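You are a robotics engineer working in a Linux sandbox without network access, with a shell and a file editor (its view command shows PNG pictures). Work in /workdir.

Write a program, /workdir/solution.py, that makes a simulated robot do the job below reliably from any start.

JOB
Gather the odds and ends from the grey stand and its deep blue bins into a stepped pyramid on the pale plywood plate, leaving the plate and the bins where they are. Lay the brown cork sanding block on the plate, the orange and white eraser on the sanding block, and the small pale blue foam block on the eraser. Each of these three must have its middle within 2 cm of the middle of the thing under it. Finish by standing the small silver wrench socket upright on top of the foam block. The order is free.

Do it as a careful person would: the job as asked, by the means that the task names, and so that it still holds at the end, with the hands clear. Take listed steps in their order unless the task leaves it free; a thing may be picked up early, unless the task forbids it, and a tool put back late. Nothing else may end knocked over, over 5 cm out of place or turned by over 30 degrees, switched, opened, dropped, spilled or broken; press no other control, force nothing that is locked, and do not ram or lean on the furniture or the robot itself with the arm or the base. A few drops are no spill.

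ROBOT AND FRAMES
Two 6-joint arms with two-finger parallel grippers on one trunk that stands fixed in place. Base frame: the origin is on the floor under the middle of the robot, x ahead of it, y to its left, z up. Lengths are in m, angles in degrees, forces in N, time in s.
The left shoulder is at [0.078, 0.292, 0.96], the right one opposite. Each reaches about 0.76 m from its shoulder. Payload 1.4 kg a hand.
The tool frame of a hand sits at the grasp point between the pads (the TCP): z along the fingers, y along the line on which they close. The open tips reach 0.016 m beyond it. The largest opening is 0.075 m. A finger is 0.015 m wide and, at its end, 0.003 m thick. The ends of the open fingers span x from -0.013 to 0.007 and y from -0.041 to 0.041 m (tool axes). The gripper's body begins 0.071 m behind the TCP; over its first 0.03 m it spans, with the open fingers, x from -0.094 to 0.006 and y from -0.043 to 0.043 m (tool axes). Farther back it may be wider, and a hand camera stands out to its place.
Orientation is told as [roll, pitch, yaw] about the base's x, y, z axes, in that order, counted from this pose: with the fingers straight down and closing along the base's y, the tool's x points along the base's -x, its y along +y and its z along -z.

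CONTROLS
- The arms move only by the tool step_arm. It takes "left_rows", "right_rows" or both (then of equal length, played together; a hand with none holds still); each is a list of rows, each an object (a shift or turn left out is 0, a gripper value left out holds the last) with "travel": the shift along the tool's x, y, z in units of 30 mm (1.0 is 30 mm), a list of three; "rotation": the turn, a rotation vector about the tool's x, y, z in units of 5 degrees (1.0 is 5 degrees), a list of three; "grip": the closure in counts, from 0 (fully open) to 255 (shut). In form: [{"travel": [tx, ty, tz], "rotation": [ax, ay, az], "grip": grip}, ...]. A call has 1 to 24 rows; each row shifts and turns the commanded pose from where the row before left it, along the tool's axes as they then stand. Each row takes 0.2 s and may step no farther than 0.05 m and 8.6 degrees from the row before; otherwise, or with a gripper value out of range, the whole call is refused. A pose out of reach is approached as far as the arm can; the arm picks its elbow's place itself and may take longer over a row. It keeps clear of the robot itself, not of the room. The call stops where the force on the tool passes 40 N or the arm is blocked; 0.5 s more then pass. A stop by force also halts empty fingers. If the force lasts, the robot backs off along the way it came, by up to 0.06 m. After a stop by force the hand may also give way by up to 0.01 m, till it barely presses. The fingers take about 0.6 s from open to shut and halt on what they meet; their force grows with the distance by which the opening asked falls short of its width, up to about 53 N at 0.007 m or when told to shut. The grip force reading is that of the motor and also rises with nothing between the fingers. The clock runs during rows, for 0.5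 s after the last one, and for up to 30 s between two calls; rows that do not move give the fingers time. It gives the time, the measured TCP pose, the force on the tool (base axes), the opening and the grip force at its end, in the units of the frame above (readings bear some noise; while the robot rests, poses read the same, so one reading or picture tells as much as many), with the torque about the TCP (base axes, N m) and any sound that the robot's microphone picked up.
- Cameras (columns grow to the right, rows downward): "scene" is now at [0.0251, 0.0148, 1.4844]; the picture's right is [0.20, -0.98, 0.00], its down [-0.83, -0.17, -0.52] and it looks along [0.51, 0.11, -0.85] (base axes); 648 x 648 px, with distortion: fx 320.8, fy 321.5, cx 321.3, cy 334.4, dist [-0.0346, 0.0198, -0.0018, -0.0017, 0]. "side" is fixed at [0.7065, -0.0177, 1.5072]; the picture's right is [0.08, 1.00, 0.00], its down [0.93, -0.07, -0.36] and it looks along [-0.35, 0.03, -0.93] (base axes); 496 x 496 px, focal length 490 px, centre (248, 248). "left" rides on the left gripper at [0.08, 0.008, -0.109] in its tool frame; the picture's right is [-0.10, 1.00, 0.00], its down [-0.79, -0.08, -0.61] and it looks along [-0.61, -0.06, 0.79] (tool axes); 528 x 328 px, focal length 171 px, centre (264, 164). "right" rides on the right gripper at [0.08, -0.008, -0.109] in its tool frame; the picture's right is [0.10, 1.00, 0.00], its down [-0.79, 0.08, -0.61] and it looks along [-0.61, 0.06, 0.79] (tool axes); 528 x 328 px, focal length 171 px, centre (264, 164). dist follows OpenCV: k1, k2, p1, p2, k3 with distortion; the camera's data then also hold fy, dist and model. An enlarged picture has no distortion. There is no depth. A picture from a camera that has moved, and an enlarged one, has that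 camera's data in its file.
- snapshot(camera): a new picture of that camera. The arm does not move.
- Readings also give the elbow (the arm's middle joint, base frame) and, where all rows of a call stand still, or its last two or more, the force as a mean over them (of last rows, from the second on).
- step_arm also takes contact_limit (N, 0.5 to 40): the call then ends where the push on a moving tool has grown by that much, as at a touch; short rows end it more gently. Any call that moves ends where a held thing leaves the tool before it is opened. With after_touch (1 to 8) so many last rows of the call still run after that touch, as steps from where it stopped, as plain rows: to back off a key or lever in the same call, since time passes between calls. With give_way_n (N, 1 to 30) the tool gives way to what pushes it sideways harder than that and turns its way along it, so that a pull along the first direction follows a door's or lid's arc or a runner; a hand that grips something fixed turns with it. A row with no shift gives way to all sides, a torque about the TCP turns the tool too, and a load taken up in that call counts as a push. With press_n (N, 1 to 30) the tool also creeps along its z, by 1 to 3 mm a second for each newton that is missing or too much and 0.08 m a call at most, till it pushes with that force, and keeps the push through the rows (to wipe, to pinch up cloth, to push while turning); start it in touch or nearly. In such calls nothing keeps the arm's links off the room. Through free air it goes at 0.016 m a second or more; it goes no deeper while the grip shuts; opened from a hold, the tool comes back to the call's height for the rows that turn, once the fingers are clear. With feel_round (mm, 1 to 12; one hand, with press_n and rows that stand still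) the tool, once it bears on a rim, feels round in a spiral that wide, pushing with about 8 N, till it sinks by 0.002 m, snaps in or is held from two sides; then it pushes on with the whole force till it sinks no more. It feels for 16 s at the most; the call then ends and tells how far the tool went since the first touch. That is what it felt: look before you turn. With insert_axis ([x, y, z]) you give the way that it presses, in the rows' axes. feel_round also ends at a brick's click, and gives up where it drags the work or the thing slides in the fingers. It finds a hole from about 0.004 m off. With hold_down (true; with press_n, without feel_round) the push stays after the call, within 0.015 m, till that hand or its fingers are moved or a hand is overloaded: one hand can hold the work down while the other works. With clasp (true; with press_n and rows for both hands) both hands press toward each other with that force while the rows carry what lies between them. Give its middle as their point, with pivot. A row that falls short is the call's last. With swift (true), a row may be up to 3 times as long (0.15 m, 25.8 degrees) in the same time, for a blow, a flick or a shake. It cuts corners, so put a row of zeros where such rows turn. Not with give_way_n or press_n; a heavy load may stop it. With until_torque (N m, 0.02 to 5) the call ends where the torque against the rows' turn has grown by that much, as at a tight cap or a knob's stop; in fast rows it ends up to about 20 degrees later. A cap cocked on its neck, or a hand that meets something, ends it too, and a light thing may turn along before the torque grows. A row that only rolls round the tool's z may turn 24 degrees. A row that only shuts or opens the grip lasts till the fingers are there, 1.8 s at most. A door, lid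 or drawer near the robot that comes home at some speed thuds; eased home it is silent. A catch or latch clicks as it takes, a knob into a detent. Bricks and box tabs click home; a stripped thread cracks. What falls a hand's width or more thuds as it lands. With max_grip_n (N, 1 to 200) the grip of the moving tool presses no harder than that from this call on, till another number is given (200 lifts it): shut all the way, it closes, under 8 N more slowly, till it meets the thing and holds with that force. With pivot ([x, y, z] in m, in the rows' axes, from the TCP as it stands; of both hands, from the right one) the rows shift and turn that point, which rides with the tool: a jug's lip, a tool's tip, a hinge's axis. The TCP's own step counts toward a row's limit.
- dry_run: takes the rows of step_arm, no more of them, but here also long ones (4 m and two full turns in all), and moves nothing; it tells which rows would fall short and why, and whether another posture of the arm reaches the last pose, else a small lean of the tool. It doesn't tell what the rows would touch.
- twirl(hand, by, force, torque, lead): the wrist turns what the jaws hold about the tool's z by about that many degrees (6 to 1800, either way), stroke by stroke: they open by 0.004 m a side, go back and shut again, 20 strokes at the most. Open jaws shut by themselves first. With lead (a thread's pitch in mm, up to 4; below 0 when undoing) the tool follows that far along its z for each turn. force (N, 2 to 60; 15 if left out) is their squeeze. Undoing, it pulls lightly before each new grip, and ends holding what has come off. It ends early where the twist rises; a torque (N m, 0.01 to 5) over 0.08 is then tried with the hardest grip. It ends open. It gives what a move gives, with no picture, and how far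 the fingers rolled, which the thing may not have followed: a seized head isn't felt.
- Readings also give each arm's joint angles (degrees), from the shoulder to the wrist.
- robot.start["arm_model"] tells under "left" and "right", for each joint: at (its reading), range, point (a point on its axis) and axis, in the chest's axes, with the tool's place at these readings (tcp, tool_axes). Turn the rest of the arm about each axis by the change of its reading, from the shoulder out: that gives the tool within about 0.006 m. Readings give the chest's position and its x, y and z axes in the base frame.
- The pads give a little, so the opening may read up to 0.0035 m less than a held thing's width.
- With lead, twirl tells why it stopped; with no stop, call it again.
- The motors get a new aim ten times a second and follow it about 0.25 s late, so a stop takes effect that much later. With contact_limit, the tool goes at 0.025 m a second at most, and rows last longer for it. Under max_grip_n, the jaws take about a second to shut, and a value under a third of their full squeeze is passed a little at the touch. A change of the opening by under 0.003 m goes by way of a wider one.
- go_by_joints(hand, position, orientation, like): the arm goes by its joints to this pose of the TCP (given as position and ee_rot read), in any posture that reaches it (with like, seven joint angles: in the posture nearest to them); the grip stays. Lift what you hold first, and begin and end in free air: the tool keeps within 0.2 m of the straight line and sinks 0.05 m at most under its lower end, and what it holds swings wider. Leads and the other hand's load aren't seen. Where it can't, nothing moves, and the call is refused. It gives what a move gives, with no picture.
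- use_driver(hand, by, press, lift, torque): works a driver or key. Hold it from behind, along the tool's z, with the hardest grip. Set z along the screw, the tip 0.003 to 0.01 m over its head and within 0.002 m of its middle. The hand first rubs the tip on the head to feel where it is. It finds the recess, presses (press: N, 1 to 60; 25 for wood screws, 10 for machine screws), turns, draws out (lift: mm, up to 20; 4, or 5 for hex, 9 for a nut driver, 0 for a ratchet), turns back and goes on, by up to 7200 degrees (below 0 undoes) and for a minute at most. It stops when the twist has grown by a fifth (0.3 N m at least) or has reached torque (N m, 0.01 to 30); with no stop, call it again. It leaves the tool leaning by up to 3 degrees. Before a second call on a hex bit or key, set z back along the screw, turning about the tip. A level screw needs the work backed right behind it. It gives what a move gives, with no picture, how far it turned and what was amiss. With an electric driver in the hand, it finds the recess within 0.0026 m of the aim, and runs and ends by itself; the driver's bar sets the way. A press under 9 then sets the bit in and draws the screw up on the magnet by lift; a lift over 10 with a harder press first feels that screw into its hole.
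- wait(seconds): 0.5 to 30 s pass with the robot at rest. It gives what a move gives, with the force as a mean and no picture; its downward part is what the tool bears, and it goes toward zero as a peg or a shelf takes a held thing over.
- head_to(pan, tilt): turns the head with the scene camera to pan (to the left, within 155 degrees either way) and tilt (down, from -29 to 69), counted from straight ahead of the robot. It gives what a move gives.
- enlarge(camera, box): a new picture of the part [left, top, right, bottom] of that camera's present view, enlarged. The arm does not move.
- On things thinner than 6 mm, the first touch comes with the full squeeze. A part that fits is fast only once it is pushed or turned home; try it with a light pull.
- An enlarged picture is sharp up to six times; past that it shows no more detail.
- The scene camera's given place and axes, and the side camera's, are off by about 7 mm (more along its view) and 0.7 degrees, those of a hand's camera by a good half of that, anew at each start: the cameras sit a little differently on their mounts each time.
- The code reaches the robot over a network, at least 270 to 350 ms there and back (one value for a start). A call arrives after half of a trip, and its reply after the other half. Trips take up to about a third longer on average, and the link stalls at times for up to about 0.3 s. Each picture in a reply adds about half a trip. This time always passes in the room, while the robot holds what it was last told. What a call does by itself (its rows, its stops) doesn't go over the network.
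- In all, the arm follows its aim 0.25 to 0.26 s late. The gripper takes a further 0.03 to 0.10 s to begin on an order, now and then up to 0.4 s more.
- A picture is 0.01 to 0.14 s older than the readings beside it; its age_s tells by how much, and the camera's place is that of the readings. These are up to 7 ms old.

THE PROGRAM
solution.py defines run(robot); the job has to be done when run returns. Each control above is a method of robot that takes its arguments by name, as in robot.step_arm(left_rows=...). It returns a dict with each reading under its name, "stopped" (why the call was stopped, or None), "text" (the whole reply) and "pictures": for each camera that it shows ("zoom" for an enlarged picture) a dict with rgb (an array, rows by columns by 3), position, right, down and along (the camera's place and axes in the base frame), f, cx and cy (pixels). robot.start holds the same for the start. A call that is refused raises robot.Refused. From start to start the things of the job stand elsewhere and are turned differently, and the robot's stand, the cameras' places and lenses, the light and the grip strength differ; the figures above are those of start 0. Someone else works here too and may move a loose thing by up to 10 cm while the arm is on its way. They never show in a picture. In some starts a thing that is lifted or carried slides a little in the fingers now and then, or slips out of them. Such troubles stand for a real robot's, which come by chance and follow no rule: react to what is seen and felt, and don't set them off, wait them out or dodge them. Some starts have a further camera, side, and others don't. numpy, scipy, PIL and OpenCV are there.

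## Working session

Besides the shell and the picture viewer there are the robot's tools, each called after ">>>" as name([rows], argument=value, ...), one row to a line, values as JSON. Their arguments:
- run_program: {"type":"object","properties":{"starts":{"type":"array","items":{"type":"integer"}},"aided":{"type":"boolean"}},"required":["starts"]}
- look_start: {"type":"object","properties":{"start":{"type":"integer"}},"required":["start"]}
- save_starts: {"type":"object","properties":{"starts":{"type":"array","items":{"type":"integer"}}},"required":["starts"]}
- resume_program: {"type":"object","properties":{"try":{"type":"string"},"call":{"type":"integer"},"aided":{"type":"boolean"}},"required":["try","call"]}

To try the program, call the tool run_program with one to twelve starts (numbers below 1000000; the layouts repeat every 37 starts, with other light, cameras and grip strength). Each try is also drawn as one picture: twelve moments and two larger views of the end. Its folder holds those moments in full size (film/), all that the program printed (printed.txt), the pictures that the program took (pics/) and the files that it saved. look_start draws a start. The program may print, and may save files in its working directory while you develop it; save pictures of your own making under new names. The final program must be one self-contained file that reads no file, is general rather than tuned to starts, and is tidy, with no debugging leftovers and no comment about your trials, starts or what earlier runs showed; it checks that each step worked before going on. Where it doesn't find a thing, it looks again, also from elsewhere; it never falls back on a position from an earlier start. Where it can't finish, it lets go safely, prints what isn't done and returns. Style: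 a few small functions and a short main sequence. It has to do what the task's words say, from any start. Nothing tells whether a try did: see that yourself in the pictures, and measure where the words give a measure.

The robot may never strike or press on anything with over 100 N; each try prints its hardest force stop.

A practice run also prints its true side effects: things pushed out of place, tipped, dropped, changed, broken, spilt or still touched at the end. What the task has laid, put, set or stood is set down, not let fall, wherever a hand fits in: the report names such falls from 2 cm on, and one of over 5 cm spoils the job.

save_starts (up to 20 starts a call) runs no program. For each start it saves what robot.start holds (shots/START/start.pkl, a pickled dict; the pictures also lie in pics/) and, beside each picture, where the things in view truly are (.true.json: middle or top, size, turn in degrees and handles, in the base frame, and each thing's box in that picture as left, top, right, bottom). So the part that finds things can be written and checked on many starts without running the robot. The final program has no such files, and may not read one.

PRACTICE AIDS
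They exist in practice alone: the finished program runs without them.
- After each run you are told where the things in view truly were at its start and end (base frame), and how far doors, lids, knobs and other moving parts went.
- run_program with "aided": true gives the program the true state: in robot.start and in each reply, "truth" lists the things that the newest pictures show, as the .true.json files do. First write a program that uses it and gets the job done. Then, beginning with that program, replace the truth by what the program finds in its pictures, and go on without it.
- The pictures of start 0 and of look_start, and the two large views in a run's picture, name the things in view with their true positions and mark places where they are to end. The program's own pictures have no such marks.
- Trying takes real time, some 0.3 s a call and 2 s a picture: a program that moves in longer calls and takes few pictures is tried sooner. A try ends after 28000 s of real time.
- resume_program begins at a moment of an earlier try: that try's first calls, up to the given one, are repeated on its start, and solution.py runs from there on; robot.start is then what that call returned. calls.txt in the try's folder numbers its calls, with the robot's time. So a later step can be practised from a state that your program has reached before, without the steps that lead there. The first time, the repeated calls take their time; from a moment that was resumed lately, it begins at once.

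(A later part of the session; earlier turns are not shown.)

```bash
cd /workdir; cat src/f_work.py; cat tail.py
```

```text
# ---------------------------------------------------------------- moving things

def swept_points(arm):
    """Points of the hand and of what it holds, in the tool frame."""
    load = apply(arm.held.pose, grid(*[np.linspace(-1, 1, 5)] * 3) * arm.held.half) if arm.held else np.zeros((0, 3))
    return np.vstack([hand_points(arm, arm.opening), load])


def is_clear(cell, arm, poses, gap=0.025):
    points = np.float32(apply(poses, swept_points(arm)))
    return points[..., 2].min() > STAND_TOP + gap and distance_to(cell.boxes(), points).min() > gap


def best_slant(cell, arm, pose):
    """The drift that leaves the hand most room from the bins' walls on its way up from a pose."""
    slants = grid(*[np.linspace(-0.15, 0.15, 7)] * 2, [0])
    poses = raised(pose, np.arange(0.04, 0.17, 0.015)[:, None], slants[:, None])
    room = distance_to([box for other in cell.bins for box in other.boxes()], np.float32(apply(poses, swept_points(arm))))
    costs = (ramp(room.min(2), 0.025, -0.005) ** 2 + ramp(arm.margin(poses), 5, 0)).sum(1)
    return slants[np.argmin(costs + 0.5 * length(slants))]


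def way_up(cell, arm, pose, least, gap=0.025):
    """Poses from this one up to where the hand is well clear of everything."""
    lifts = np.arange(0, 0.25, 0.005)
    poses = raised(pose, lifts[:, None], best_slant(cell, arm, pose))
    last = next((k for k, lift in enumerate(lifts) if lift >= least and is_clear(cell, arm, poses[k], gap)), len(lifts))
    return poses[:last + 1]


def hovering(cell, arm, pose, least=0.06, gap=0.025):
    return way_up(cell, arm, pose, least, gap)[-1]


def is_near(arm, pose):
    """Whether the hand is about over or under a pose, and turned like it."""
    way = twist_between(arm.pose(), pose)
    return length(way[:2]) < 0.008 and length(way[3:]) < 0.1


def back_off(cell, arm, least=0.0):
    path = way_up(cell, arm, arm.pose(), least)
    if len(path) > 2:
        arm.follow(arm.angles_for(path[1:]), 0.015)


def travel(cell, arm, goal):
    """By the joints to a pose in free air, no higher on the way than need be."""
    start = arm.pose()
    for level in np.arange(min(start[2, 3], goal[2, 3]), 1.1, 0.02):
        up, over = (raised(pose, max(0.0, level - pose[2, 3])) for pose in (start, goal))
        sweep = np.linspace(arm.angles_for(up), arm.angles_for(over), 30)
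        if is_clear(cell, arm, arm.pose_at(sweep[1:]), 0.02):
            return arm.follow(np.vstack([arm.angles_for(straight(start, up)), sweep, arm.angles_for(straight(over, goal))]))
    raise Trouble(f"the {arm.hand} arm has no clear way")


def park(cell, arm):
    """Out of the head camera's view and the other arm's way."""
    goal = pose_of((0.34, 0.3 * arm.side, 1.08), about(1, -40) @ FINGERS_DOWN)
    if length((arm.pose() - goal)[:3, 3]) > 0.04:
        back_off(cell, arm)
        travel(cell, arm, goal)


def descend(cell, arm, target, stops):
    """Down toward target() in stages, each (height above it, the thing that must be in view there)."""
    slant = best_slant(cell, arm, target())
    for height, wanted in stops:
        if arm.pose()[2, 3] > target()[2, 3] + height + 0.012:
            arm.move(raised(target(), height, slant))
            if arm.pose()[2, 3] > target()[2, 3] + height + 0.014:
                raise Trouble(f"the {arm.hand} hand was held up on its way down")
            look(cell, arm, wanted)
        arm.settle(raised(target(), min(height, arm.pose()[2, 3] - target()[2, 3]), slant), 0.001 + 0.03 * height)


def make_way(cell, arm):
    park(cell, cell.arms[arm is cell.arms[0]])
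    back_off(cell, arm)


def push(cell, thing, arm, poses):
    """Leads the shut fingertips through these poses, given in the thing's frame, to move it into the open."""
    make_way(cell, arm)
    arm.grip(0.0, 10)
    travel(cell, arm, hovering(cell, arm, thing.pose @ poses[0], gap=0.039))
    look(cell, arm, thing)
    descend(cell, arm, lambda: thing.pose @ poses[0], [(0.07, thing), (0.025, thing)])
    start, _, end = thing.pose @ poses
    cell.lose(thing)
    for pose in (start, end, straight(end, start, 8)[1]):
        arm.move(pose, 0.006, free=False)
    back_off(cell, arm)


def hover_to_grip(cell, thing, plan, goal):
    """Brings the hand over the thing, looks, and plans again with what it saw."""
    arm = plan.arm
    make_way(cell, arm)
    for gap in (0.039, 0.025, 0.025):
        if abs(arm.opening - plan.opening) > 0.003:
            arm.grip(plan.opening)
        travel(cell, arm, hovering(cell, arm, thing.pose @ plan.grasp, gap=gap))
        look(cell, arm, thing)
        plan = Planner(cell, thing, [arm]).plan(goal)
        if plan is NO_PLAN:
            raise Trouble(f"the {arm.hand} hand cannot get at the {thing.kind}")
        if is_near(arm, hovering(cell, arm, thing.pose @ plan.grasp)) and abs(arm.opening - plan.opening) < 0.003:
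            break
    return plan


def as_gripped(thing, tool):
    """The thing in the tool frame once the pads have centred and squared it."""
    pose = np.linalg.inv(tool) @ thing.pose
    across = pose[1, :3]
    face = np.sign(across) * (np.abs(across) == np.abs(across).max())
    if thing.kind == "socket" and not face[2]:
        face = unit(across * (1, 1, 0))
    return make_thing(thing.kind, pose_of(pose[:3, 3] * (1, 0, 1), turn(np.cross(pose[:3, :3] @ face, (0, 1, 0))) @ pose[:3, :3]))


def check_hold(arm):
    if not -0.006 < arm.opening - 2 * arm.held.extent(np.array([0, 1, 0])) < 0.007:
        kind, arm.held = arm.held.kind, None
        raise Trouble(f"the {kind} is not between the fingers")


def pick(cell, thing, plan, goal):
    plan = hover_to_grip(cell, thing, plan, goal)
    arm = plan.arm

    def target():
        return thing.pose @ plan.grasp

    descend(cell, arm, target, [(0.06, thing), (grip_depth(thing) + 0.011, thing)])
    arm.move(target(), 0.01, free=False)
    look(cell, arm, thing)
    arm.settle(target(), 0.0025, free=False)
    if length((arm.pose() - target())[:3, 3]) > 0.007:
        raise Trouble(f"the fingers did not get round the {thing.kind}")
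    cell.forget(thing)
    arm.held = as_gripped(thing, arm.pose())
    arm.grip(0.0, GRIP_FORCE[thing.kind])
    check_hold(arm)
    back_off(cell, arm, 0.03)
    return arm


def hover_to_release(cell, arm, goal):
    """Carries the held thing over the goal and looks. Gives how it is to lie and how far to open."""
    kind, width = arm.held.kind, arm.opening
    for attempt in range(3):
        poses, costs = release_options(arm, kind, goal, np.linalg.inv(arm.held.pose))
        boxes = obstacles(cell)
        cost, index, opening = min(
            (*cheapest(poses, costs + tight, (hand_points(arm, opening), boxes), (finger_points(width), boxes)), opening)
            for opening, tight in openings_for(width).items())
        if not np.isfinite(cost):
            return None
        over = hovering(cell, arm, poses[index], 0.045)
        if attempt and is_near(arm, over):
            break
        travel(cell, arm, over)
        check_hold(arm)
        look(cell, arm, goal.support)
    return goal.turns(kind)[0][index], opening


def set_down(cell, arm, goal):
    """Sets the held thing down at the goal or, where this grip does not allow it, on the stand."""
    cell.doubt_stack()
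    for goal in itertools.chain([goal] if goal else [], free_spots(cell, arm.held, arm.pose()[:3, 3])):
        choice = hover_to_release(cell, arm, goal)
        if choice:
            break
    else:
        raise Trouble(f"there is no room to set the {arm.held.kind} down")
    thing, (axes, opening) = arm.held, choice

    def target():
        return releasing(thing.kind, goal, axes, np.linalg.inv(thing.pose))[0]

    descend(cell, arm, target, [(0.045, goal.support), (0.01, None)])
    check_hold(arm)
    arm.move(raised(target(), -0.002), 0.005, free=False)
    placed = goal.pose(thing.kind, axes)
    placed[:2, 3] = (arm.pose() @ thing.pose)[:2, 3]
    arm.grip(opening)
    arm.held, thing.pose = None, placed
    cell.enter(thing, spread(0.001, 0.0004, 0.4, 2.0) if goal.support else spread(0.004, 0.0004, 0.4, 4.0))
    cell.doubt_stack()
    back_off(cell, arm, 0.05)
    look(cell, arm, thing)


# ---------------------------------------------------------------- the job

def missing(cell):
    known = list(cell.things) + [arm.held.kind for arm in cell.arms if arm.held]
    return ["bin"] * (2 - len(cell.bins)) + [kind for kind in STACK if kind not in known]


def viewpoint(cell, arm, spot):
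    """Cost and tool pose of this hand's best view down on a spot, ahead of its fingers."""
    yaw, pitch = grid(np.arange(0, 360, 15), (-15, 0, 15, 30)).T
    axes, spot = about(2, yaw) @ about(1, -pitch) @ FINGERS_DOWN, np.r_[spot[:2], STAND_TOP + 0.01]
    eyes = spot - 0.31 * axes @ arm.mount[:3, :3] @ about(0, 22)[:, 2]
    poses, ring = pose_of(eyes - axes @ arm.mount[:3, 3], axes), spot + 0.06 * about(2, np.arange(0, 360, 30))[:, :, 0]
    hidden = np.array([hidden_by(cell.boxes(), eye, ring).mean() for eye in eyes])
    costs = ((pitch + 15) / 30) ** 2 + 10 * hidden + np.where(arm.margin(poses) > 5, 3 * bool(arm.held), np.inf)
    costs += 0.3 * length(twist_between(arm.pose(), poses) * (4, 4, 4, 1, 1, 1))
    cost, index = cheapest(poses, costs, (swept_points(arm), obstacles(cell)))
    return cost, poses[index]


def inspect(cell, spot):
    """Searches round a spot with a hand camera."""
    cost, pose, arm = min(((*viewpoint(cell, arm, spot), arm) for arm in cell.arms), key=lambda way: way[0])
    if cost < np.inf:
        make_way(cell, arm)
        travel(cell, arm, hovering(cell, arm, pose, 0.0))
        view = look(cell, arm)
        for kind in missing(cell):
            locate(cell, arm, view, kind, around(spot, 0.15))


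def survey(cell):
    """Finds whatever is not known: where it was last, else with the head camera, else in the bins and all over."""
    while cell.lost_at and missing(cell):
        inspect(cell, cell.lost_at.pop(0))
    cell.lost_at.clear()
    if missing(cell):
        for arm in cell.arms:
            park(cell, arm)
        view = cell.head.close_up(corners(WORK_AREA))
        for kind in missing(cell):
            locate(cell, cell.head, view, kind, WORK_AREA)
    for spot in [other.middle for other in cell.bins] + list(grid((0.4, 0.62), (0.1, -0.1, -0.3))):
        if missing(cell):
            inspect(cell, spot)
    if missing(cell):
        raise Trouble("not found: " + ", ".join(missing(cell)))
    cell.seen_on_stand += [thing.middle for thing in cell.others()]


def is_stacked(cell, kind):
    """Whether it lies flat, safely and centred on the thing that belongs under it."""
    thing, support = cell.things.get(kind), cell.things.get(STACK[STACK.index(kind) - 1])
    return bool(thing and support and rests_on(thing, support) and support.covers(thing.middle, -0.004)
                and length((thing.middle - support.middle)[:2]) < 0.017 and abs(thing.pose[2, 2]) > 0.95)


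def not_done(cell):
    return [kind for kind in STACK[1:] if not is_stacked(cell, kind)]


def next_move(cell):
    """The kind to move next and its goal; None for a thing that only has to get out of the way."""
    kind = not_done(cell)[0]
    support = cell.things[STACK[STACK.index(kind) - 1]]
    for arm in cell.arms:
        if arm.held:
            return arm.held.kind, Goal(support) if arm.held.kind == kind else None
    pile = [support, cell.things[kind]]
    for upper in STACK[STACK.index(kind) + 1:]:
        pile += [cell.things[upper]] * any(rests_on(cell.things[upper], lower) for lower in pile)
    return (kind, Goal(support)) if len(pile) == 2 else (pile[-1].kind, None)


def move_next(cell):
    kind, goal = next_move(cell)
    arm = next((arm for arm in cell.arms if arm.held), None)
    if arm is None:
        thing = cell.things[kind]
        planner = Planner(cell, thing, cell.arms)
        (plan, goal), cost = plan_route(cell, planner, goal), planner.easiest(15)
        way = plan_push(cell, thing, cost - 1.5) if cost > 6.5 else None
        if way:
            return push(cell, thing, *way)
        if plan is NO_PLAN:
            cell.lose(thing)
            raise Trouble(f"no hand can take the {kind} where it belongs")
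        try:
            arm = pick(cell, thing, plan, goal)
        except Trouble:
            cell.lose(thing)
            raise
    set_down(cell, arm, goal)


def final_check(cell):
    """With both hands clear, the head camera must see the whole stack."""
    for arm in cell.arms:
        park(cell, arm)
    view = cell.head.close_up(corners(around(cell.things["plate"].middle, 0.1)))
    unseen = [thing for thing in map(cell.things.get, STACK) if not observe(cell, cell.head, view, thing, 0.8)]
    for thing in unseen[::-1]:
        if not cell.load_on(thing) and is_amiss(cell, cell.head, view, thing):
            cell.lose(thing)
    return not not_done(cell)


def recover(cell):
    """After trouble: open empty hands a little and lift both clear."""
    for arm in cell.arms:
        try:
            if arm.held:
                check_hold(arm)
        except Trouble as trouble:
            print(trouble)
        try:
            if not arm.held and arm.opening < 0.04:
                arm.grip(0.045)
            back_off(cell, arm)
        except Trouble as trouble:
            print(trouble)


def let_go(cell):
    """Sets down whatever is still held and takes both hands away."""
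    for arm in cell.arms:
        try:
            if arm.held:
                set_down(cell, arm, None)
            park(cell, arm)
        except (Trouble, cell.robot.Refused) as trouble:
            print(trouble)


def run(robot):
    cell = Cell(robot)
    for _ in range(20):
        try:
            survey(cell)
            if not_done(cell):
                move_next(cell)
            elif final_check(cell):
                print("The stack stands.")
                return
        except (Trouble, robot.Refused) as trouble:
            print(trouble)
            recover(cell)
    let_go(cell)
    print("Not stacked:", ", ".join(not_done(cell)))


# ---- debug tail
import pickle as _pk, sys as _sys, types as _ty, io as _io, time as _time, traceback as _tb
_G = globals()
_m = _ty.ModuleType('solmod'); _sys.modules['solmod'] = _m
for _k, _v in list(_G.items()):
    if isinstance(_v, type) and _v.__module__ == Thing.__module__ or _k in ('Thing', 'Fit', 'Plan'):
        setattr(_m, _k, _v)
for _v in list(vars(_m).values()):
    if isinstance(_v, type): _v.__module__ = 'solmod'
_NM = {'plywood hatch blank':'plate','sanding block':'block','eraser':'eraser','foam offcut':'foam','wrench socket':'socket','tubing bin':'bin0','spares bin':'bin1'}
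class _S: calls=[]; t=0; truth={}; cell=None; log=None; n=0; states={}; fits=[]; view=None
np.set_printoptions(precision=1, suppress=True, linewidth=220)
def _log(*a): print(f'[{_S.n:3d} {_S.t:5.1f}]', *a, file=_S.log, flush=True)
class _P(_pk.Pickler):
    def persistent_id(s, o):
        if isinstance(o, _Robot): return 'robot'
        if isinstance(o, np.ndarray) and o.shape == (648, 648, 3): return 'rgb'
def _state():
    b = _io.BytesIO(); _P(b).dump(_S.cell); return b.getvalue()
class _Robot:
    def __init__(s, r): s._r = r; s.start = r.start; s.Refused = r.Refused; s._keep('start', {}, r.start)
    def _keep(s, name, k, r):
        _S.t = r.get('t', _S.t)
        for t in r.get('truth') or []:
            if t['name'] in _NM:
                o = _S.truth.get(_NM[t['name']])
                if o and length(np.subtract(o['centre'], t['centre'])) > 0.002 and _NM[t['name']] not in [a.held.kind for a in _S.cell.arms if a.held]:
                    _log('   TRUTH moved', _NM[t['name']], np.subtract(t['centre'], o['centre']) * 1000, 'tilt', t.get('tilt'))
                _S.truth[_NM[t['name']]] = t
        c = {a: b for a, b in r.items() if a != 'pictures'}
        c['pictures'] = {n: {**p, 'rgb': cv2.imencode('.png', np.ascontiguousarray(p['rgb']))[1]} for n, p in (r.get('pictures') or {}).items()}
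        _S.calls.append((name, k, c, _state() if _S.cell and c['pictures'] else None))
        if r.get('stopped'): _log('   STOPPED', r['stopped'])
        if 'thud' in r.get('text', ''): _log('   THUD')
    def __getattr__(s, name):
        def f(**k):
            r = getattr(s._r, name)(**k); _S.n += 1; s._keep(name, k, r); return r
        return f
def _wrap(owner, name):
    def deco(w):
        old = owner[name] if isinstance(owner, dict) else getattr(owner, name)
        new = lambda *a, **k: w(old, *a, **k)
        owner.__setitem__(name, new) if isinstance(owner, dict) else setattr(owner, name, new)
    return deco
@_wrap(Cell, '__init__')
def _(old, c, r): old(c, r); _S.cell = c
@_wrap(_G, 'fit')
def _(old, view, thing, boxes, prior):
    f = old(view, thing, boxes, prior); _S.view = view
    P = thing.outline(view.eye, nudged(thing.pose, f.twist))[0]
    P = P[~hidden_by(boxes, view.eye, P.mean(1)) & (((P - view.eye) @ view.pose[:3, 2]).min(1) > .02)]
    _S.fits.append((_S.n, thing.kind, f.contrast, f.strength, f.twist @ np.linalg.solve(prior, f.twist), f.twist, view.pixels(P), is_good(f, 1.3)))
    return f
def _fs(k): return ' '.join(f'{x[1][:3]}:{x[2]:.2f}/{x[3]:.2f}/{x[4]:.0f}' for x in _S.fits[k:][:9])
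@_wrap(_G, 'look')
def _(old, cell, arm, wanted=None):
    k = len(_S.fits); p = arm.pose(); w = wanted.middle.copy() if wanted else 0; h = arm.held.pose.copy() if arm.held else None
    try: return old(cell, arm, wanted)
    finally:
        rel = ((wanted.middle - w if wanted else 0) - (arm.pose() - p)[:3, 3]) * 1000
        e = twist_between(h, arm.held.pose) if arm.held else None
        _log('  look', arm.hand[0], f'z{p[2,3]:.3f}', 'jump', rel, '' if e is None else f'held {e[[0,2]]*1000} {np.degrees(e[4]):.1f}', _fs(k))
@_wrap(_G, 'observe')
def _(old, cell, source, view, thing, least=1.0):
    k = len(_S.fits); r = old(cell, source, view, thing, least)
    if source is cell.head:
        t = _S.truth.get(thing.kind)
        _log('  head', r, _fs(k), thing.middle * 1000, (thing.middle - t['centre']) * 1000 if t else '')
    return r
@_wrap(Arm, 'follow')
def _(old, arm, path, pace=0.03, free=True):
    d = length((arm.pose_at(path[-1]) - arm.pose())[:3, 3])
    try: old(arm, path, pace, free)
    finally: _log('    move', arm.hand[0], f'{d*1000:.0f}', 'miss', (arm.pose() - arm.pose_at(path[-1]))[:3, 3] * 1000)
@_wrap(Arm, 'grip')
def _(old, arm, opening, force=200):
    try: old(arm, opening, force)
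    finally:
        t = _S.truth.get(arm.held.kind) if arm.held else None
        _log('    grip', f'{opening:.4f} -> {arm.opening:.4f}', ((arm.pose() @ arm.held.pose)[:3, 3] - t['centre']) * 1000 if t else '')
def _desc(P):
    yaw = np.degrees(np.arctan2(-P[0,1], P[1,1])); R = about(2, -yaw) @ P[:3,:3]
    return f'y{yaw:.0f} p{np.degrees(np.arctan2(R[0,2],-R[2,2])):.0f} r{np.degrees(np.arcsin(P[2,1])):.0f}'
@_wrap(_G, 'hover_to_grip')
def _(old, cell, thing, plan, goal):
    _log('PICK', thing.kind, plan.arm.hand, f'{plan.cost:.1f}', _desc(thing.pose @ plan.grasp), 'to', goal.support.kind if goal.support else goal.spot * 1000)
    p = old(cell, thing, plan, goal); _log(' plan', f'{p.cost:.1f} w{p.opening*1000:.0f}', _desc(thing.pose @ p.grasp), p.grasp[:3, 3] * 1000); return p
@_wrap(_G, 'set_down')
def _(old, cell, arm, goal):
    k = arm.held.kind; _log('PLACE', k); old(cell, arm, goal)
    if goal and goal.support:
        t, u = _S.truth.get(k), _S.truth.get(goal.support.kind)
        _log('PLACED', k, 'believed', (cell.things[k].middle - goal.support.middle) * 1000, 'true', np.subtract(t['centre'], u['centre']) * 1000 if t and u else '')
@_wrap(_G, 'push')
def _(old, cell, thing, arm, poses):
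    W = thing.pose @ poses; _log('PUSH', thing.kind, arm.hand, _desc(W[0]), (W[0, :3, 3] - thing.middle) * 1000, (W[2] - W[0])[:3, 3] * 1000); old(cell, thing, arm, poses)
@_wrap(_G, 'inspect')
def _(old, cell, spot): _log('INSPECT', spot * 1000, missing(cell)); old(cell, spot)
@_wrap(_G, 'locate')
def _(old, cell, source, view, kind, area):
    r = old(cell, source, view, kind, area)
    if source is not cell.head:
        t, u = _S.truth.get(kind), cell.things.get(kind)
        _log('  locate', kind, r, _fs(len(_S.fits) - 1), *((u.middle * 1000, f'yaw{yaw_of(u.pose):.0f}') if u else ()), *(((u.middle - t['centre']) * 1000, t.get('yaw')) if t and u else ()))
    return r
@_wrap(_G, 'recover')
def _(old, cell): _log('TROUBLE', _sys.exc_info()[1]); old(cell)
_run = run
def run(robot):
    _S.log = open('trace.txt', 'w'); _S.calls = []; _S.fits = []; _S.n = 0; _S.cell = None; _S.truth = {}
    try: _run(_Robot(robot))
    except Exception: _log('CRASH', _tb.format_exc()); raise
    finally: _pk.dump((_S.calls, _S.fits), open('log.pkl', 'wb')); _log('END')
```

```bash
cd /workdir; cat src/d_cell.py
```

```text
# ---------------------------------------------------------------- seeing the work

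SIDES = np.array([np.eye(3), about(0, 180), about(0, 90), about(0, -90), about(1, 90), about(1, -90)])
RESTS = {"bin": [0], "plate": [0], "block": [0, 2], "eraser": [0, 2], "foam": [0, 2, 4], "socket": [0, 2]}
RESTING = spread(0.02, 0.0003, 0.2, 8.0)  # doubt about a thing just found lying flat


def rests_on(thing, support):
    return abs(thing.foot - support.top) < 0.004 and support.covers(thing.middle)


class Cell:
    """The robot and what it knows of the things on the stand."""

    def __init__(self, robot):
        self.robot, self.belief = robot, Belief()
        self.head = Head(robot, self.belief)
        self.arms = [Arm(robot, hand, self.belief) for hand in ("left", "right")]
        self.things, self.bins, self.seen_on_stand, self.lost_at = {}, [], [], []

    def others(self, thing=None):
        return [other for other in [*self.things.values(), *self.bins] if other is not thing]

    def boxes(self, but=None, grow=0.0):
        return [box for other in self.others(but) for box in other.boxes(grow)]

    def enter(self, thing, covariance):
        self.belief.loosen(thing, covariance, keep=0.0)
        if thing.kind == "bin":
            self.bins.append(thing)
        else:
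            self.things[thing.kind] = thing

    def forget(self, thing):
        if thing.kind == "bin":
            self.bins.remove(thing)
        else:
            self.things.pop(thing.kind, None)

    def lose(self, thing):
        """Forgets a thing and notes where to look for it first."""
        self.forget(thing)
        spot = next((other.middle for other in self.bins if other.covers(thing.middle)), thing.middle)
        if all(length((spot - other)[:2]) > 0.06 for other in self.lost_at):
            self.lost_at.append(spot)

    def load_on(self, thing):
        return [other for other in self.things.values() if rests_on(other, thing)]

    def doubt_stack(self):
        """Allows for the things on the plate having been nudged."""
        for thing in self.others(self.things.get("plate")):
            if thing.kind != "bin" and thing.foot > STAND_TOP + 0.008:
                self.belief.loosen(thing, spread(0.004, 0.0002, 0.1, 4.0))

    def ground(self, kind, points):
        """The height of what a thing of this kind would lie on at these points."""
        height = np.full(points.shape[:-1], STAND_TOP)
        below = [] if kind == "bin" else self.bins + [self.things[k] for k in STACK[:STACK.index(kind)] if k in self.things]
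        for other in below:
            top = STAND_TOP + BIN_FLOOR if other.kind == "bin" else other.top
            height = np.where(other.covers(points), np.maximum(height, top), height)
        return height


def is_good(found, least=1.0):
    return found.contrast > 0.3 * least and found.strength > 0.3 * least


def observe(cell, source, view, thing, least=1.0):
    """Looks for a thing where it is believed to be and learns from it. Tells if it was there."""
    view.pose = source.camera()
    links = {part: -lever(thing.middle - view.eye) @ link for part, link in source.camera_errors().items()}
    links[thing] = np.eye(6)
    prior = cell.belief.doubt(links) + spread(0.0007, 0.0007, 0.3, 0.4)
    found = fit(view, thing, cell.boxes(thing, 0.001), prior)
    if not is_good(found, least) or found.twist @ np.linalg.solve(prior, found.twist) > 40:
        return False
    cell.belief.update(links, prior, found)
    view.pose = source.camera()
    return True


def share_in_view(cell, view, thing):
    """How much of the thing's own colour, and of its surroundings, the picture should show."""
    return min(in_view(view, points, cell.boxes(thing, 0.001)).mean() for points in thing.marks(view.eye, thing.pose, 0.001))


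def likely_spots(cell, view, model, area):
    """Places in an area for the thing's middle at which the picture has its colour."""
    spacing = np.clip(0.2 * np.median(model.half), 0.002, 0.008)
    spots = grid(*(np.arange(low, high, spacing) for low, high in area.T), [0])
    spots[:, 2] = cell.ground(model.kind, spots) + model.extent(UP)
    if model.kind == "socket":
        return socket_spots(cell, view, model, spots)
    near = cv2.dilate(np.nan_to_num(view.likeness(model.colour)[..., 0]), np.ones((9, 9)))
    return spots[sample(near, view.pixels(spots)) > 0.5]


def socket_spots(cell, view, model, spots):
    """The free spots that stand out from a ring round them, but for those in a bin that is none of ours."""
    lift, radii, share = (model.half[2], (0.013, 0.02), 0.74) if model.colour == "hole" else (0.0, (0.034, 0.03), 0.6)

    def ring(colour, radius, count):
        offsets = radius * about(2, np.arange(count) * 360 / count)[:, :, 0] + lift * UP
        return sample(view.likeness(colour), view.pixels(spots[:, None] + offsets))[..., 0]

    for radius, count in zip(radii, (4, 12)):
        spots = spots[(ring(model.colour, 0, 1) - ring(model.colour, radius, count) > 0.25).mean(1) > share]
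    if not len(spots):
        return spots
    foreign = np.nan_to_num(ring("bin", 0.02, 12)).mean(1) > 0.4
    for other in cell.bins:
        foreign &= ~other.covers(spots, 0.05)
    free = distance_to(cell.boxes(), np.float32(spots + 0.003 * UP)) > 0.006
    return spots[free & ~foreign & ~hidden_by(cell.boxes(), view.eye, spots + lift * UP)]


def candidates(cell, view, kind, area, rest):
    """The poses within an area, resting on the side `rest`, that best match the picture's colours."""
    model = make_thing(kind, pose_of(axes=rest))
    spots = likely_spots(cell, view, model, area)
    if not len(spots):
        return []
    yaws = [0] if model.colour == "hole" else np.arange(0, 360 if kind == "eraser" else 180, 15)
    scores, centre = [], spots.mean(0)
    for yaw in yaws:
        marks = model.marks(view.eye, pose_of(centre, about(2, yaw) @ rest), 1.5 / view.scale(centre))
        marks = [points[::len(points) // 36 + 1] - centre for points in marks]
        scores.append(view.contrast(model.colour, *(view.pixels(spots[:, None] + points) for points in marks)))
    best, poses = np.max(scores, 0), []
    for _ in range(6):
        index = np.argmax(best)
        if best[index] > 0.25:
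            poses.append(pose_of(spots[index], about(2, yaws[np.argmax(scores, 0)[index]]) @ rest))
        best[length(spots - spots[index]) < min(model.half[1] + 0.005, 0.04)] = 0
    turns = {"bin": (0, 180), "glint": range(0, 180, 30)}.get(model.colour, [0])
    return [pose_of(pose[:3, 3], about(2, yaw) @ pose[:3, :3]) for pose in poses for yaw in turns]


def search(cell, view, kind, area):
    """What in an area may be a thing of this kind, the best first."""
    finds, rests = [], RESTS[kind] if cell.seen_on_stand else [0]
    for pose in [pose for rest in SIDES[rests] for pose in candidates(cell, view, kind, area, rest)]:
        thing = make_thing(kind, pose)
        for _ in range(2):
            found = fit(view, thing, cell.boxes(cell.things.get(kind), 0.001), spread(0.006, 0.003, 0.5, 8.0))
            thing.correct(found.twist * (1, 1, 0, 0, 0, 1))
        thing.pose[2, 3] += cell.ground(kind, thing.middle) - thing.foot
        taken = kind == "bin" and any(other.covers(thing.middle, 0.06) for other in cell.bins)
        if is_good(found) and not taken:
            finds.append((min(found.contrast, 1.0) + 2 * found.strength + 0.06 * abs(pose[2, 2]), thing))
    return [thing for _, thing in sorted(finds, key=lambda find: -find[0])]


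def locate(cell, source, view, kind, area):
    """Finds a thing in a picture and takes it into the belief. Tells if it was found."""
    view.pose = source.camera()
    finds = search(cell, view, kind, area)
    for _ in range(3):
        if finds:
            best, spot = finds[:1], finds[0].middle
            finds = [other for other in finds if length(other.middle - spot) > 0.02]
            if max(SIZES[kind]) < 0.08:
                view = source.close_up(corners(around(spot, 0.06)))
                best = search(cell, view, kind, around(spot, 0.025))[:1]
            for thing in best:
                cell.enter(thing, RESTING)
                if observe(cell, source, view, thing, 1.45 if thing.colour == "hole" else 1.3):
                    return True
                cell.forget(thing)
    return False


def corners(area):
    return grid(*area.T, [STAND_TOP])


def around(point, reach):
    return point[:2] + np.array([[-reach], [reach]])


def refit_held(arm, view):
    """Finds how the held thing now sits between the fingers."""
    for slide, skew in ((0.0015, 0.015), (0.006, 0.015), (0.006, 0.12)):
        prior = np.diag(np.array([slide, 0.0005, slide, skew, 25 * slide, skew]) ** 2)
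        found = fit(view, arm.held, [], prior)
        if is_good(found, 1.3) and found.twist @ np.linalg.solve(prior, found.twist) < 12:
            arm.held.correct(found.twist)
            return


def is_amiss(cell, source, view, thing):
    """Whether a thing that was not made out is truly gone from its place, or only half hidden."""
    share = share_in_view(cell, view, thing)
    if share > 0.6:
        cell.belief.loosen(thing, spread(0.008, 0.001, 1.0, 8.0))
        return not observe(cell, source, view, thing, 1.2)
    return share > 0.3 and colour_fit(view, thing, cell.boxes(thing, 0.001), spread(0.002, 0.002, 0.5, 2.0))[1] < 0.25


def look(cell, arm, wanted=None):
    """Takes a hand camera picture and learns from all it shows. The wanted thing must not be amiss."""
    picture = cell.robot.snapshot(camera=arm.hand)["pictures"][arm.hand]
    view = arm.view(picture, cell.things["plate"].middle if "plate" in cell.things else WORK_AREA.mean(0))
    if arm.held:
        refit_held(arm, view)
    arm.hide_load(view)
    unseen = []
    for thing in sorted(cell.others(), key=lambda other: (other is not wanted, other.kind == "bin", length(other.middle - view.eye))):
        if view.scale(thing.middle) > 400 and share_in_view(cell, view, thing) > 0.25:
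            if not observe(cell, arm, view, thing, 1.0 if thing is wanted else 1.3) and thing.kind != "bin":
                unseen.append(thing)
    if wanted in unseen and is_amiss(cell, arm, view, wanted):
        for thing in sorted(unseen, key=lambda other: -other.top):
            if thing is wanted or (not cell.load_on(thing) and is_amiss(cell, arm, view, thing)):
                cell.lose(thing)
        raise Trouble(f"the {wanted.kind} is not where it was")
    return view
```

```bash
cd /workdir; head -70 runs/014_start18/trace.txt | cut -c1-220; echo ......; head -50 runs/014_start25/trace.txt | cut -c1-220
```

```text
[  1   2.7]     move l 229 miss [-0.5 -1.2  2.9]
[  2   5.8]     move r 273 miss [-1.7 -1.   2.3]
[  3   5.8]   head True bin:0.71/0.66/2 [331.9 160.1 662.5] 
[  3   5.8]   head True bin:0.92/0.72/1 [501.3 155.7 662.5] 
[  3   5.8]   head True pla:0.98/0.68/4 [297.6 -72.  606. ] [-13.4 -11.    0. ]
[  3   5.8]   head True blo:0.99/0.70/0 [660.4 -90.6 615. ] [-11.6 -14.6  -0. ]
[  4   5.8]   head True era:0.99/0.67/0 [325.4 160.4 610. ] [-11.6  -8.6  -0. ]
[  5   5.8]   head True foa:0.92/0.70/0 [496.2 137.8 615. ] [-10.8 -11.2  -0. ]
[  6   5.8]   head True soc:1.02/0.53/0 [ 495.2 -138.7  614. ] [-10.8 -14.7  -0. ]
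[  6   5.8] PICK block right 1.0 y-1 p40 r3 to plate
[  7  19.0]     move r 546 miss [-2.9 -0.3 -4.4]
[  8  19.0]   look r z0.685 jump [11.4 22.8  7.4]  blo:0.98/0.66/7
[  9  21.4]     move r 24 miss [0.9 1.8 0.4]
[ 10  21.4]   look r z0.685 jump [ 0.3  1.1 -1.1]  blo:1.00/0.70/1
[ 10  21.4]  plan 1.3 w75 y-0 p44 r0 [17.8  0.   8.7]
[ 11  24.3]     move r 30 miss [-1.7 -1.8 -1.6]
[ 12  24.3]   look r z0.654 jump [-0.2  1.2 -0. ]  blo:0.96/0.67/1
[ 13  26.2]     move r 3 miss [ 2.8 -0.1  0.6]
[ 14  27.5]     move r 3 miss [-4.2  0.1 -6.9]
[ 15  29.0]     move r 8 miss [-1.3 -2.2 -1.3]
[ 16  30.3]     move r 3 miss [1.3 1.5 1.8]
[ 17  32.3]     move r 32 miss [ 1.1 -0.2  3.8]
[ 18  32.3]   look r z0.628 jump [-0.5 -1.1  0.6]  blo:0.82/0.60/1
[ 19  34.2]     move r 4 miss [1.2 0.2 2.3]
[ 20  35.9]     grip 0.0000 -> 0.0610 [-7.2 -5.  -5. ]
[ 21  37.8]     move r 35 miss [-4.4 -2.1 -4.4]
[ 21  37.8] PLACE block
[ 22  42.0]     move r 356 miss [19.6 15.8 66.2]
[ 23  42.0]   look r z0.750 jump [0.4 3.7 0.5] held [-6.  -1.7] -0.0 blo:0.98/0.72/15 blo:0.98/0.72/1 pla:0.99/0.61/2 bin:0.49/0.55/3 bin:0.80/0.64/2
[ 24  44.8]     move r 76 miss [27.7 20.2 91.4]
[ 25  44.8]   look r z0.769 jump [-0.4  0.1 -0.5] held [-0.2  0.3] -0.1 blo:0.99/0.72/0 pla:0.99/0.61/0 soc:0.50/0.62/0 bin:0.38/0.67/0 bin:0.76/0.67/2
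[ 26  48.1]     move r 98 miss [28.5 19.5 92.1]
[ 27  48.1]   look r z0.770 jump [-0.2 -0.2 -0.1] held [-0.2  0.3] -0.1 blo:0.99/0.71/0 pla:0.99/0.61/0 soc:0.41/0.60/0 bin:0.37/0.67/0 bin:0.78/0.67/1
[ 28  52.5]     move r 99 miss [29.2 21.5 96.6]
[ 28  52.5] TROUBLE the right hand was held up on its way down
[ 28  52.5] PLACE block
[ 29  55.2]     move r 103 miss [29.6 21.7 95.1]
[ 30  55.2]   look r z0.773 jump [ 0.   0.1 -0.1] held [-0.2  0.3] -0.1 blo:0.99/0.71/0 pla:0.99/0.61/0 soc:0.50/0.60/0 bin:0.36/0.67/0 bin:0.77/0.67/1
[ 31  58.5]     move r 102 miss [29.1 23.2 95.3]
[ 32  58.5]   look r z0.773 jump [0.2 0.2 0.4] held [-0.2  0.2] -0.1 blo:0.99/0.71/0 pla:0.99/0.60/1 soc:0.50/0.57/0 bin:0.39/0.66/0 bin:0.76/0.67/0
[ 33  61.7]     move r 102 miss [29.7 22.3 96.8]
[ 34  61.7]   look r z0.775 jump [-0.2 -0.   0. ] held [-0.1  0.2] -0.1 blo:1.00/0.71/0 pla:0.99/0.61/0 soc:0.50/0.62/0 bin:0.36/0.67/0 bin:0.77/0.67/1
[ 35  66.3]     move r 104 miss [29.9 21.2 99. ]
[ 35  66.3] TROUBLE the right hand was held up on its way down
[ 35  66.3] PLACE block
[ 36  69.0]     move r 106 miss [ 30.1  23.1 100.1]
[ 37  69.0]   look r z0.778 jump [ 0.2 -0.3 -0. ] held [2.2 2.1] 3.5 blo:0.99/0.73/7 pla:0.99/0.61/0 soc:0.50/0.64/0 bin:0.40/0.67/0 bin:0.77/0.66/0
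[ 38  72.3]     move r 106 miss [ 31.9  23.8 105.5]
[ 39  72.3]   look r z0.786 jump [ 0.3 -0.4  0.2] held [-0.1  0.2] 0.0 blo:0.99/0.72/0 pla:0.99/0.61/0 soc:0.50/0.65/0 bin:0.36/0.67/0 bin:0.77/0.67/0
[ 40  75.8]     move r 113 miss [ 33.8  26.  105.8]
[ 41  75.8]   look r z0.786 jump [ 0.1  0.  -0.1] held [-0.1  0.2] -0.0 blo:0.99/0.72/0 pla:0.99/0.61/0 soc:0.50/0.64/0 bin:0.37/0.67/0 bin:0.76/0.65/0
[ 42  80.5]     move r 114 miss [ 32.   25.2 105.5]
[ 42  80.5] TROUBLE the right hand was held up on its way down
[ 42  80.5] PLACE block
[ 43  83.2]     move r 113 miss [ 31.9  23.1 105.2]
[ 44  83.2]   look r z0.785 jump [0.1 0.1 0.2] held [2.3 2.9] 4.2 blo:1.00/0.32/0 blo:0.99/0.30/0 blo:0.96/0.75/1 pla:0.99/0.61/0 soc:0.50/0.64/0 bin:0.36/0.67/0 bin:0.75/0.67/0
[ 45  86.6]     move r 111 miss [ 34.5  23.3 108. ]
[ 46  86.6]   look r z0.790 jump [ 0.2 -0.1  0.1] held [0.  0.2] -0.0 blo:0.99/0.76/0 pla:0.99/0.60/0 soc:0.50/0.65/0 bin:0.36/0.67/0 bin:0.78/0.67/0
[ 47  89.9]     move r 116 miss [ 34.   27.3 109.3]
[ 48  89.9]   look r z0.792 jump [0.1 0.1 0. ] held [-0.  -0.1] -0.0 blo:0.99/0.76/0 pla:0.99/0.60/0 soc:0.50/0.65/0 bin:0.35/0.68/0 bin:0.77/0.65/0
[ 49  94.9]     move r 118 miss [ 35.5  27.2 110.8]
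[ 49  94.9] TROUBLE the right hand was held up on its way down
[ 49  94.9] PLACE block
[ 50  97.8]     move r 120 miss [ 33.7  28.  111. ]
[ 51  97.8]   look r z0.793 jump [ 0.1 -0.1  0. ] held [-0.2 -0.1] -0.2 blo:0.99/0.76/0 pla:0.99/0.60/0 soc:0.50/0.66/0 bin:0.39/0.68/0 bin:0.78/0.67/0
[ 52 101.3]     move r 120 miss [ 35.3  27.1 110. ]
[ 53 101.3]   look r z0.792 jump [ 0.1 -0.   0.1] held [-0. -0.] 0.0 blo:0.99/0.75/0 pla:0.99/0.60/0 soc:0.50/0.65/0 bin:0.39/0.67/0 bin:0.79/0.67/0
[ 54 105.0]     move r 119 miss [ 35.6  25.4 110.7]
[ 55 105.0]   look r z0.793 jump [ 0.1 -0.2  0.1] held [-0.3 -0.2] -0.2 blo:0.98/0.75/0 pla:0.99/0.60/0 soc:0.50/0.65/0 bin:0.37/0.67/0 bin:0.80/0.65/0
[ 56 110.0]     move r 119 miss [ 33.5  25.9 110. ]
......
[  1   3.9]     move l 386 miss [-1.7  0.4  3.7]
[  2   6.3]     move r 202 miss [-1.2  0.6  1.3]
[  3   6.3]   head True bin:0.62/0.60/1 [511.2 -36.3 662.5] 
[  3   6.3]   head True bin:0.81/0.60/0 [ 631.5 -157.1  662.5] 
[  3   6.3]   head True pla:0.99/0.67/1 [ 343.8 -185.9  606. ] [ 3.8 11.1 -0. ]
[  3   6.3]   head True blo:0.99/0.73/2 [ 609.6 -429.2  615. ] [ 7.6  6.8 -0. ]
[  4   6.3]   head True era:0.95/0.76/0 [505.9 -38.4 610. ] [6.9 9.6 0. ]
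[  5   6.3] INSPECT [510.2 -39.2 662.5] ['foam', 'socket']
[  6  16.1]     move r 400 miss [ 1.1 -1.3  1.1]
[  7  16.1]   look r z0.797 jump [-0.7  1.2  1.1]  era:1.00/0.80/0 pla:0.90/0.62/5 bin:0.74/0.72/9
[  8  16.1]   locate foam True foa:0.79/0.69/0 [ 602.9 -178.5  615. ] yaw134 [-2.1  3.5 -0. ] 135.0
[ 10  16.1]   locate socket False soc:0.00/0.00/0
[ 10  16.1] INSPECT [ 631.6 -161.   662.5] ['socket']
[ 11  21.2]     move r 151 miss [ 0.3 -1.9 -1.2]
[ 12  21.2]   look r z0.795 jump [ 1.8 -1.9 -0.5]  foa:0.98/0.70/2 era:1.00/0.79/1 blo:1.00/0.68/0 pla:0.98/0.61/1 bin:0.75/0.71/6
[ 12  21.2]   locate socket False soc:0.61/0.22/0
[ 12  21.2] INSPECT [400. 100.] ['socket']
[ 13  25.4]     move r 331 miss [-5.1  0.7 -1.3]
[ 14  25.4]   look r z0.795 jump [ 1.  -0.5 -1.7]  era:0.99/0.86/1 bin:0.88/0.59/3
[ 14  25.4]   locate socket False soc:0.46/0.20/0
[ 14  25.4] INSPECT [ 400. -100.] ['socket']
[ 15  28.4]     move r 153 miss [-0.1  1.1 -2.8]
[ 16  28.4]   look r z0.799 jump [ 0.6 -0.4  1.1]  pla:0.99/0.63/1 era:0.98/0.57/1 bin:0.84/0.63/2
[ 16  28.4]   locate socket False soc:0.45/0.14/0
[ 16  28.4] INSPECT [ 400. -300.] ['socket']
[ 17  32.2]     move r 239 miss [-2.3 -1.1  0.3]
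[ 18  32.2]   look r z0.796 jump [-1.7 -2.5 -3.3]  pla:0.99/0.65/2 blo:0.99/0.70/2 foa:1.00/0.69/1 era:1.00/0.69/1 bin:0.66/0.69/7 bin:0.62/0.55/6
[ 19  32.2]   locate socket True soc:0.73/0.54/0 [ 329.7 -378.   614. ] yaw-2 [-8.3  1.  -0. ] -105.0
[ 19  32.2] PICK block right 0.3 y-45 p20 r-0 to plate
[ 20  37.8]     move r 219 miss [1.6 1.4 2.6]
[ 21  37.8]   look r z0.687 jump [ 2.4 -1.2  0.5]  blo:1.00/0.68/2
[ 21  37.8]  plan 0.3 w75 y-45 p20 r-0 [ 5.9 -0.  10.9]
[ 22  39.8]     move r 30 miss [-3.5  2.2 29. ]
[ 22  39.8] TROUBLE the right hand was held up on its way down
[ 22  39.8] INSPECT [ 598.7 -436.1  614.9] ['block']
[ 23  44.0]     move r 120 miss [-0.7 -1.8 -2. ]
[ 24  44.0]   look r z0.793 jump [ 1.2 -0.4 -0.1]  soc:0.68/0.61/0 pla:1.00/0.57/3
[ 24  44.0]   locate block True blo:1.00/0.72/0 [ 597.7 -436.9  615. ] yaw135 [-4.3 -0.9 -0. ] 135.0
[ 24  44.0] PICK block right 0.6 y-45 p20 r-0 to plate
[ 25  50.5]     move r 120 miss [ -5.4 -21.2   8.1]
[ 26  50.5]   look r z0.693 jump [ 2.2  4.3 -1.7]  blo:1.00/0.69/3
[ 27  52.7]     move r 29 miss [ -6.3 -24.5   9.1]
[ 28  52.7]   look r z0.695 jump [ 0.6  1.2 -0.4]  blo:1.00/0.68/5
[ 29  54.8]     move r 28 miss [ -6.6 -26.5   8. ]
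[ 30  54.8]   look r z0.694 jump [ 0.3  0.3 -0.1]  blo:0.99/0.69/1
[ 30  54.8]  plan 0.3 w75 y-45 p20 r0 [ 5.9  0.  10.9]
[ 31  57.3]     move r 29 miss [ -7.3 -27.3   7.8]
[ 32  59.1]     move r 29 miss [ -6.8 -27.3   7.5]
[ 33  60.9]     move r 29 miss [ -7.7 -28.4   4.3]
[ 34  62.7]     move r 30 miss [ -7.6 -28.4   3.9]
```

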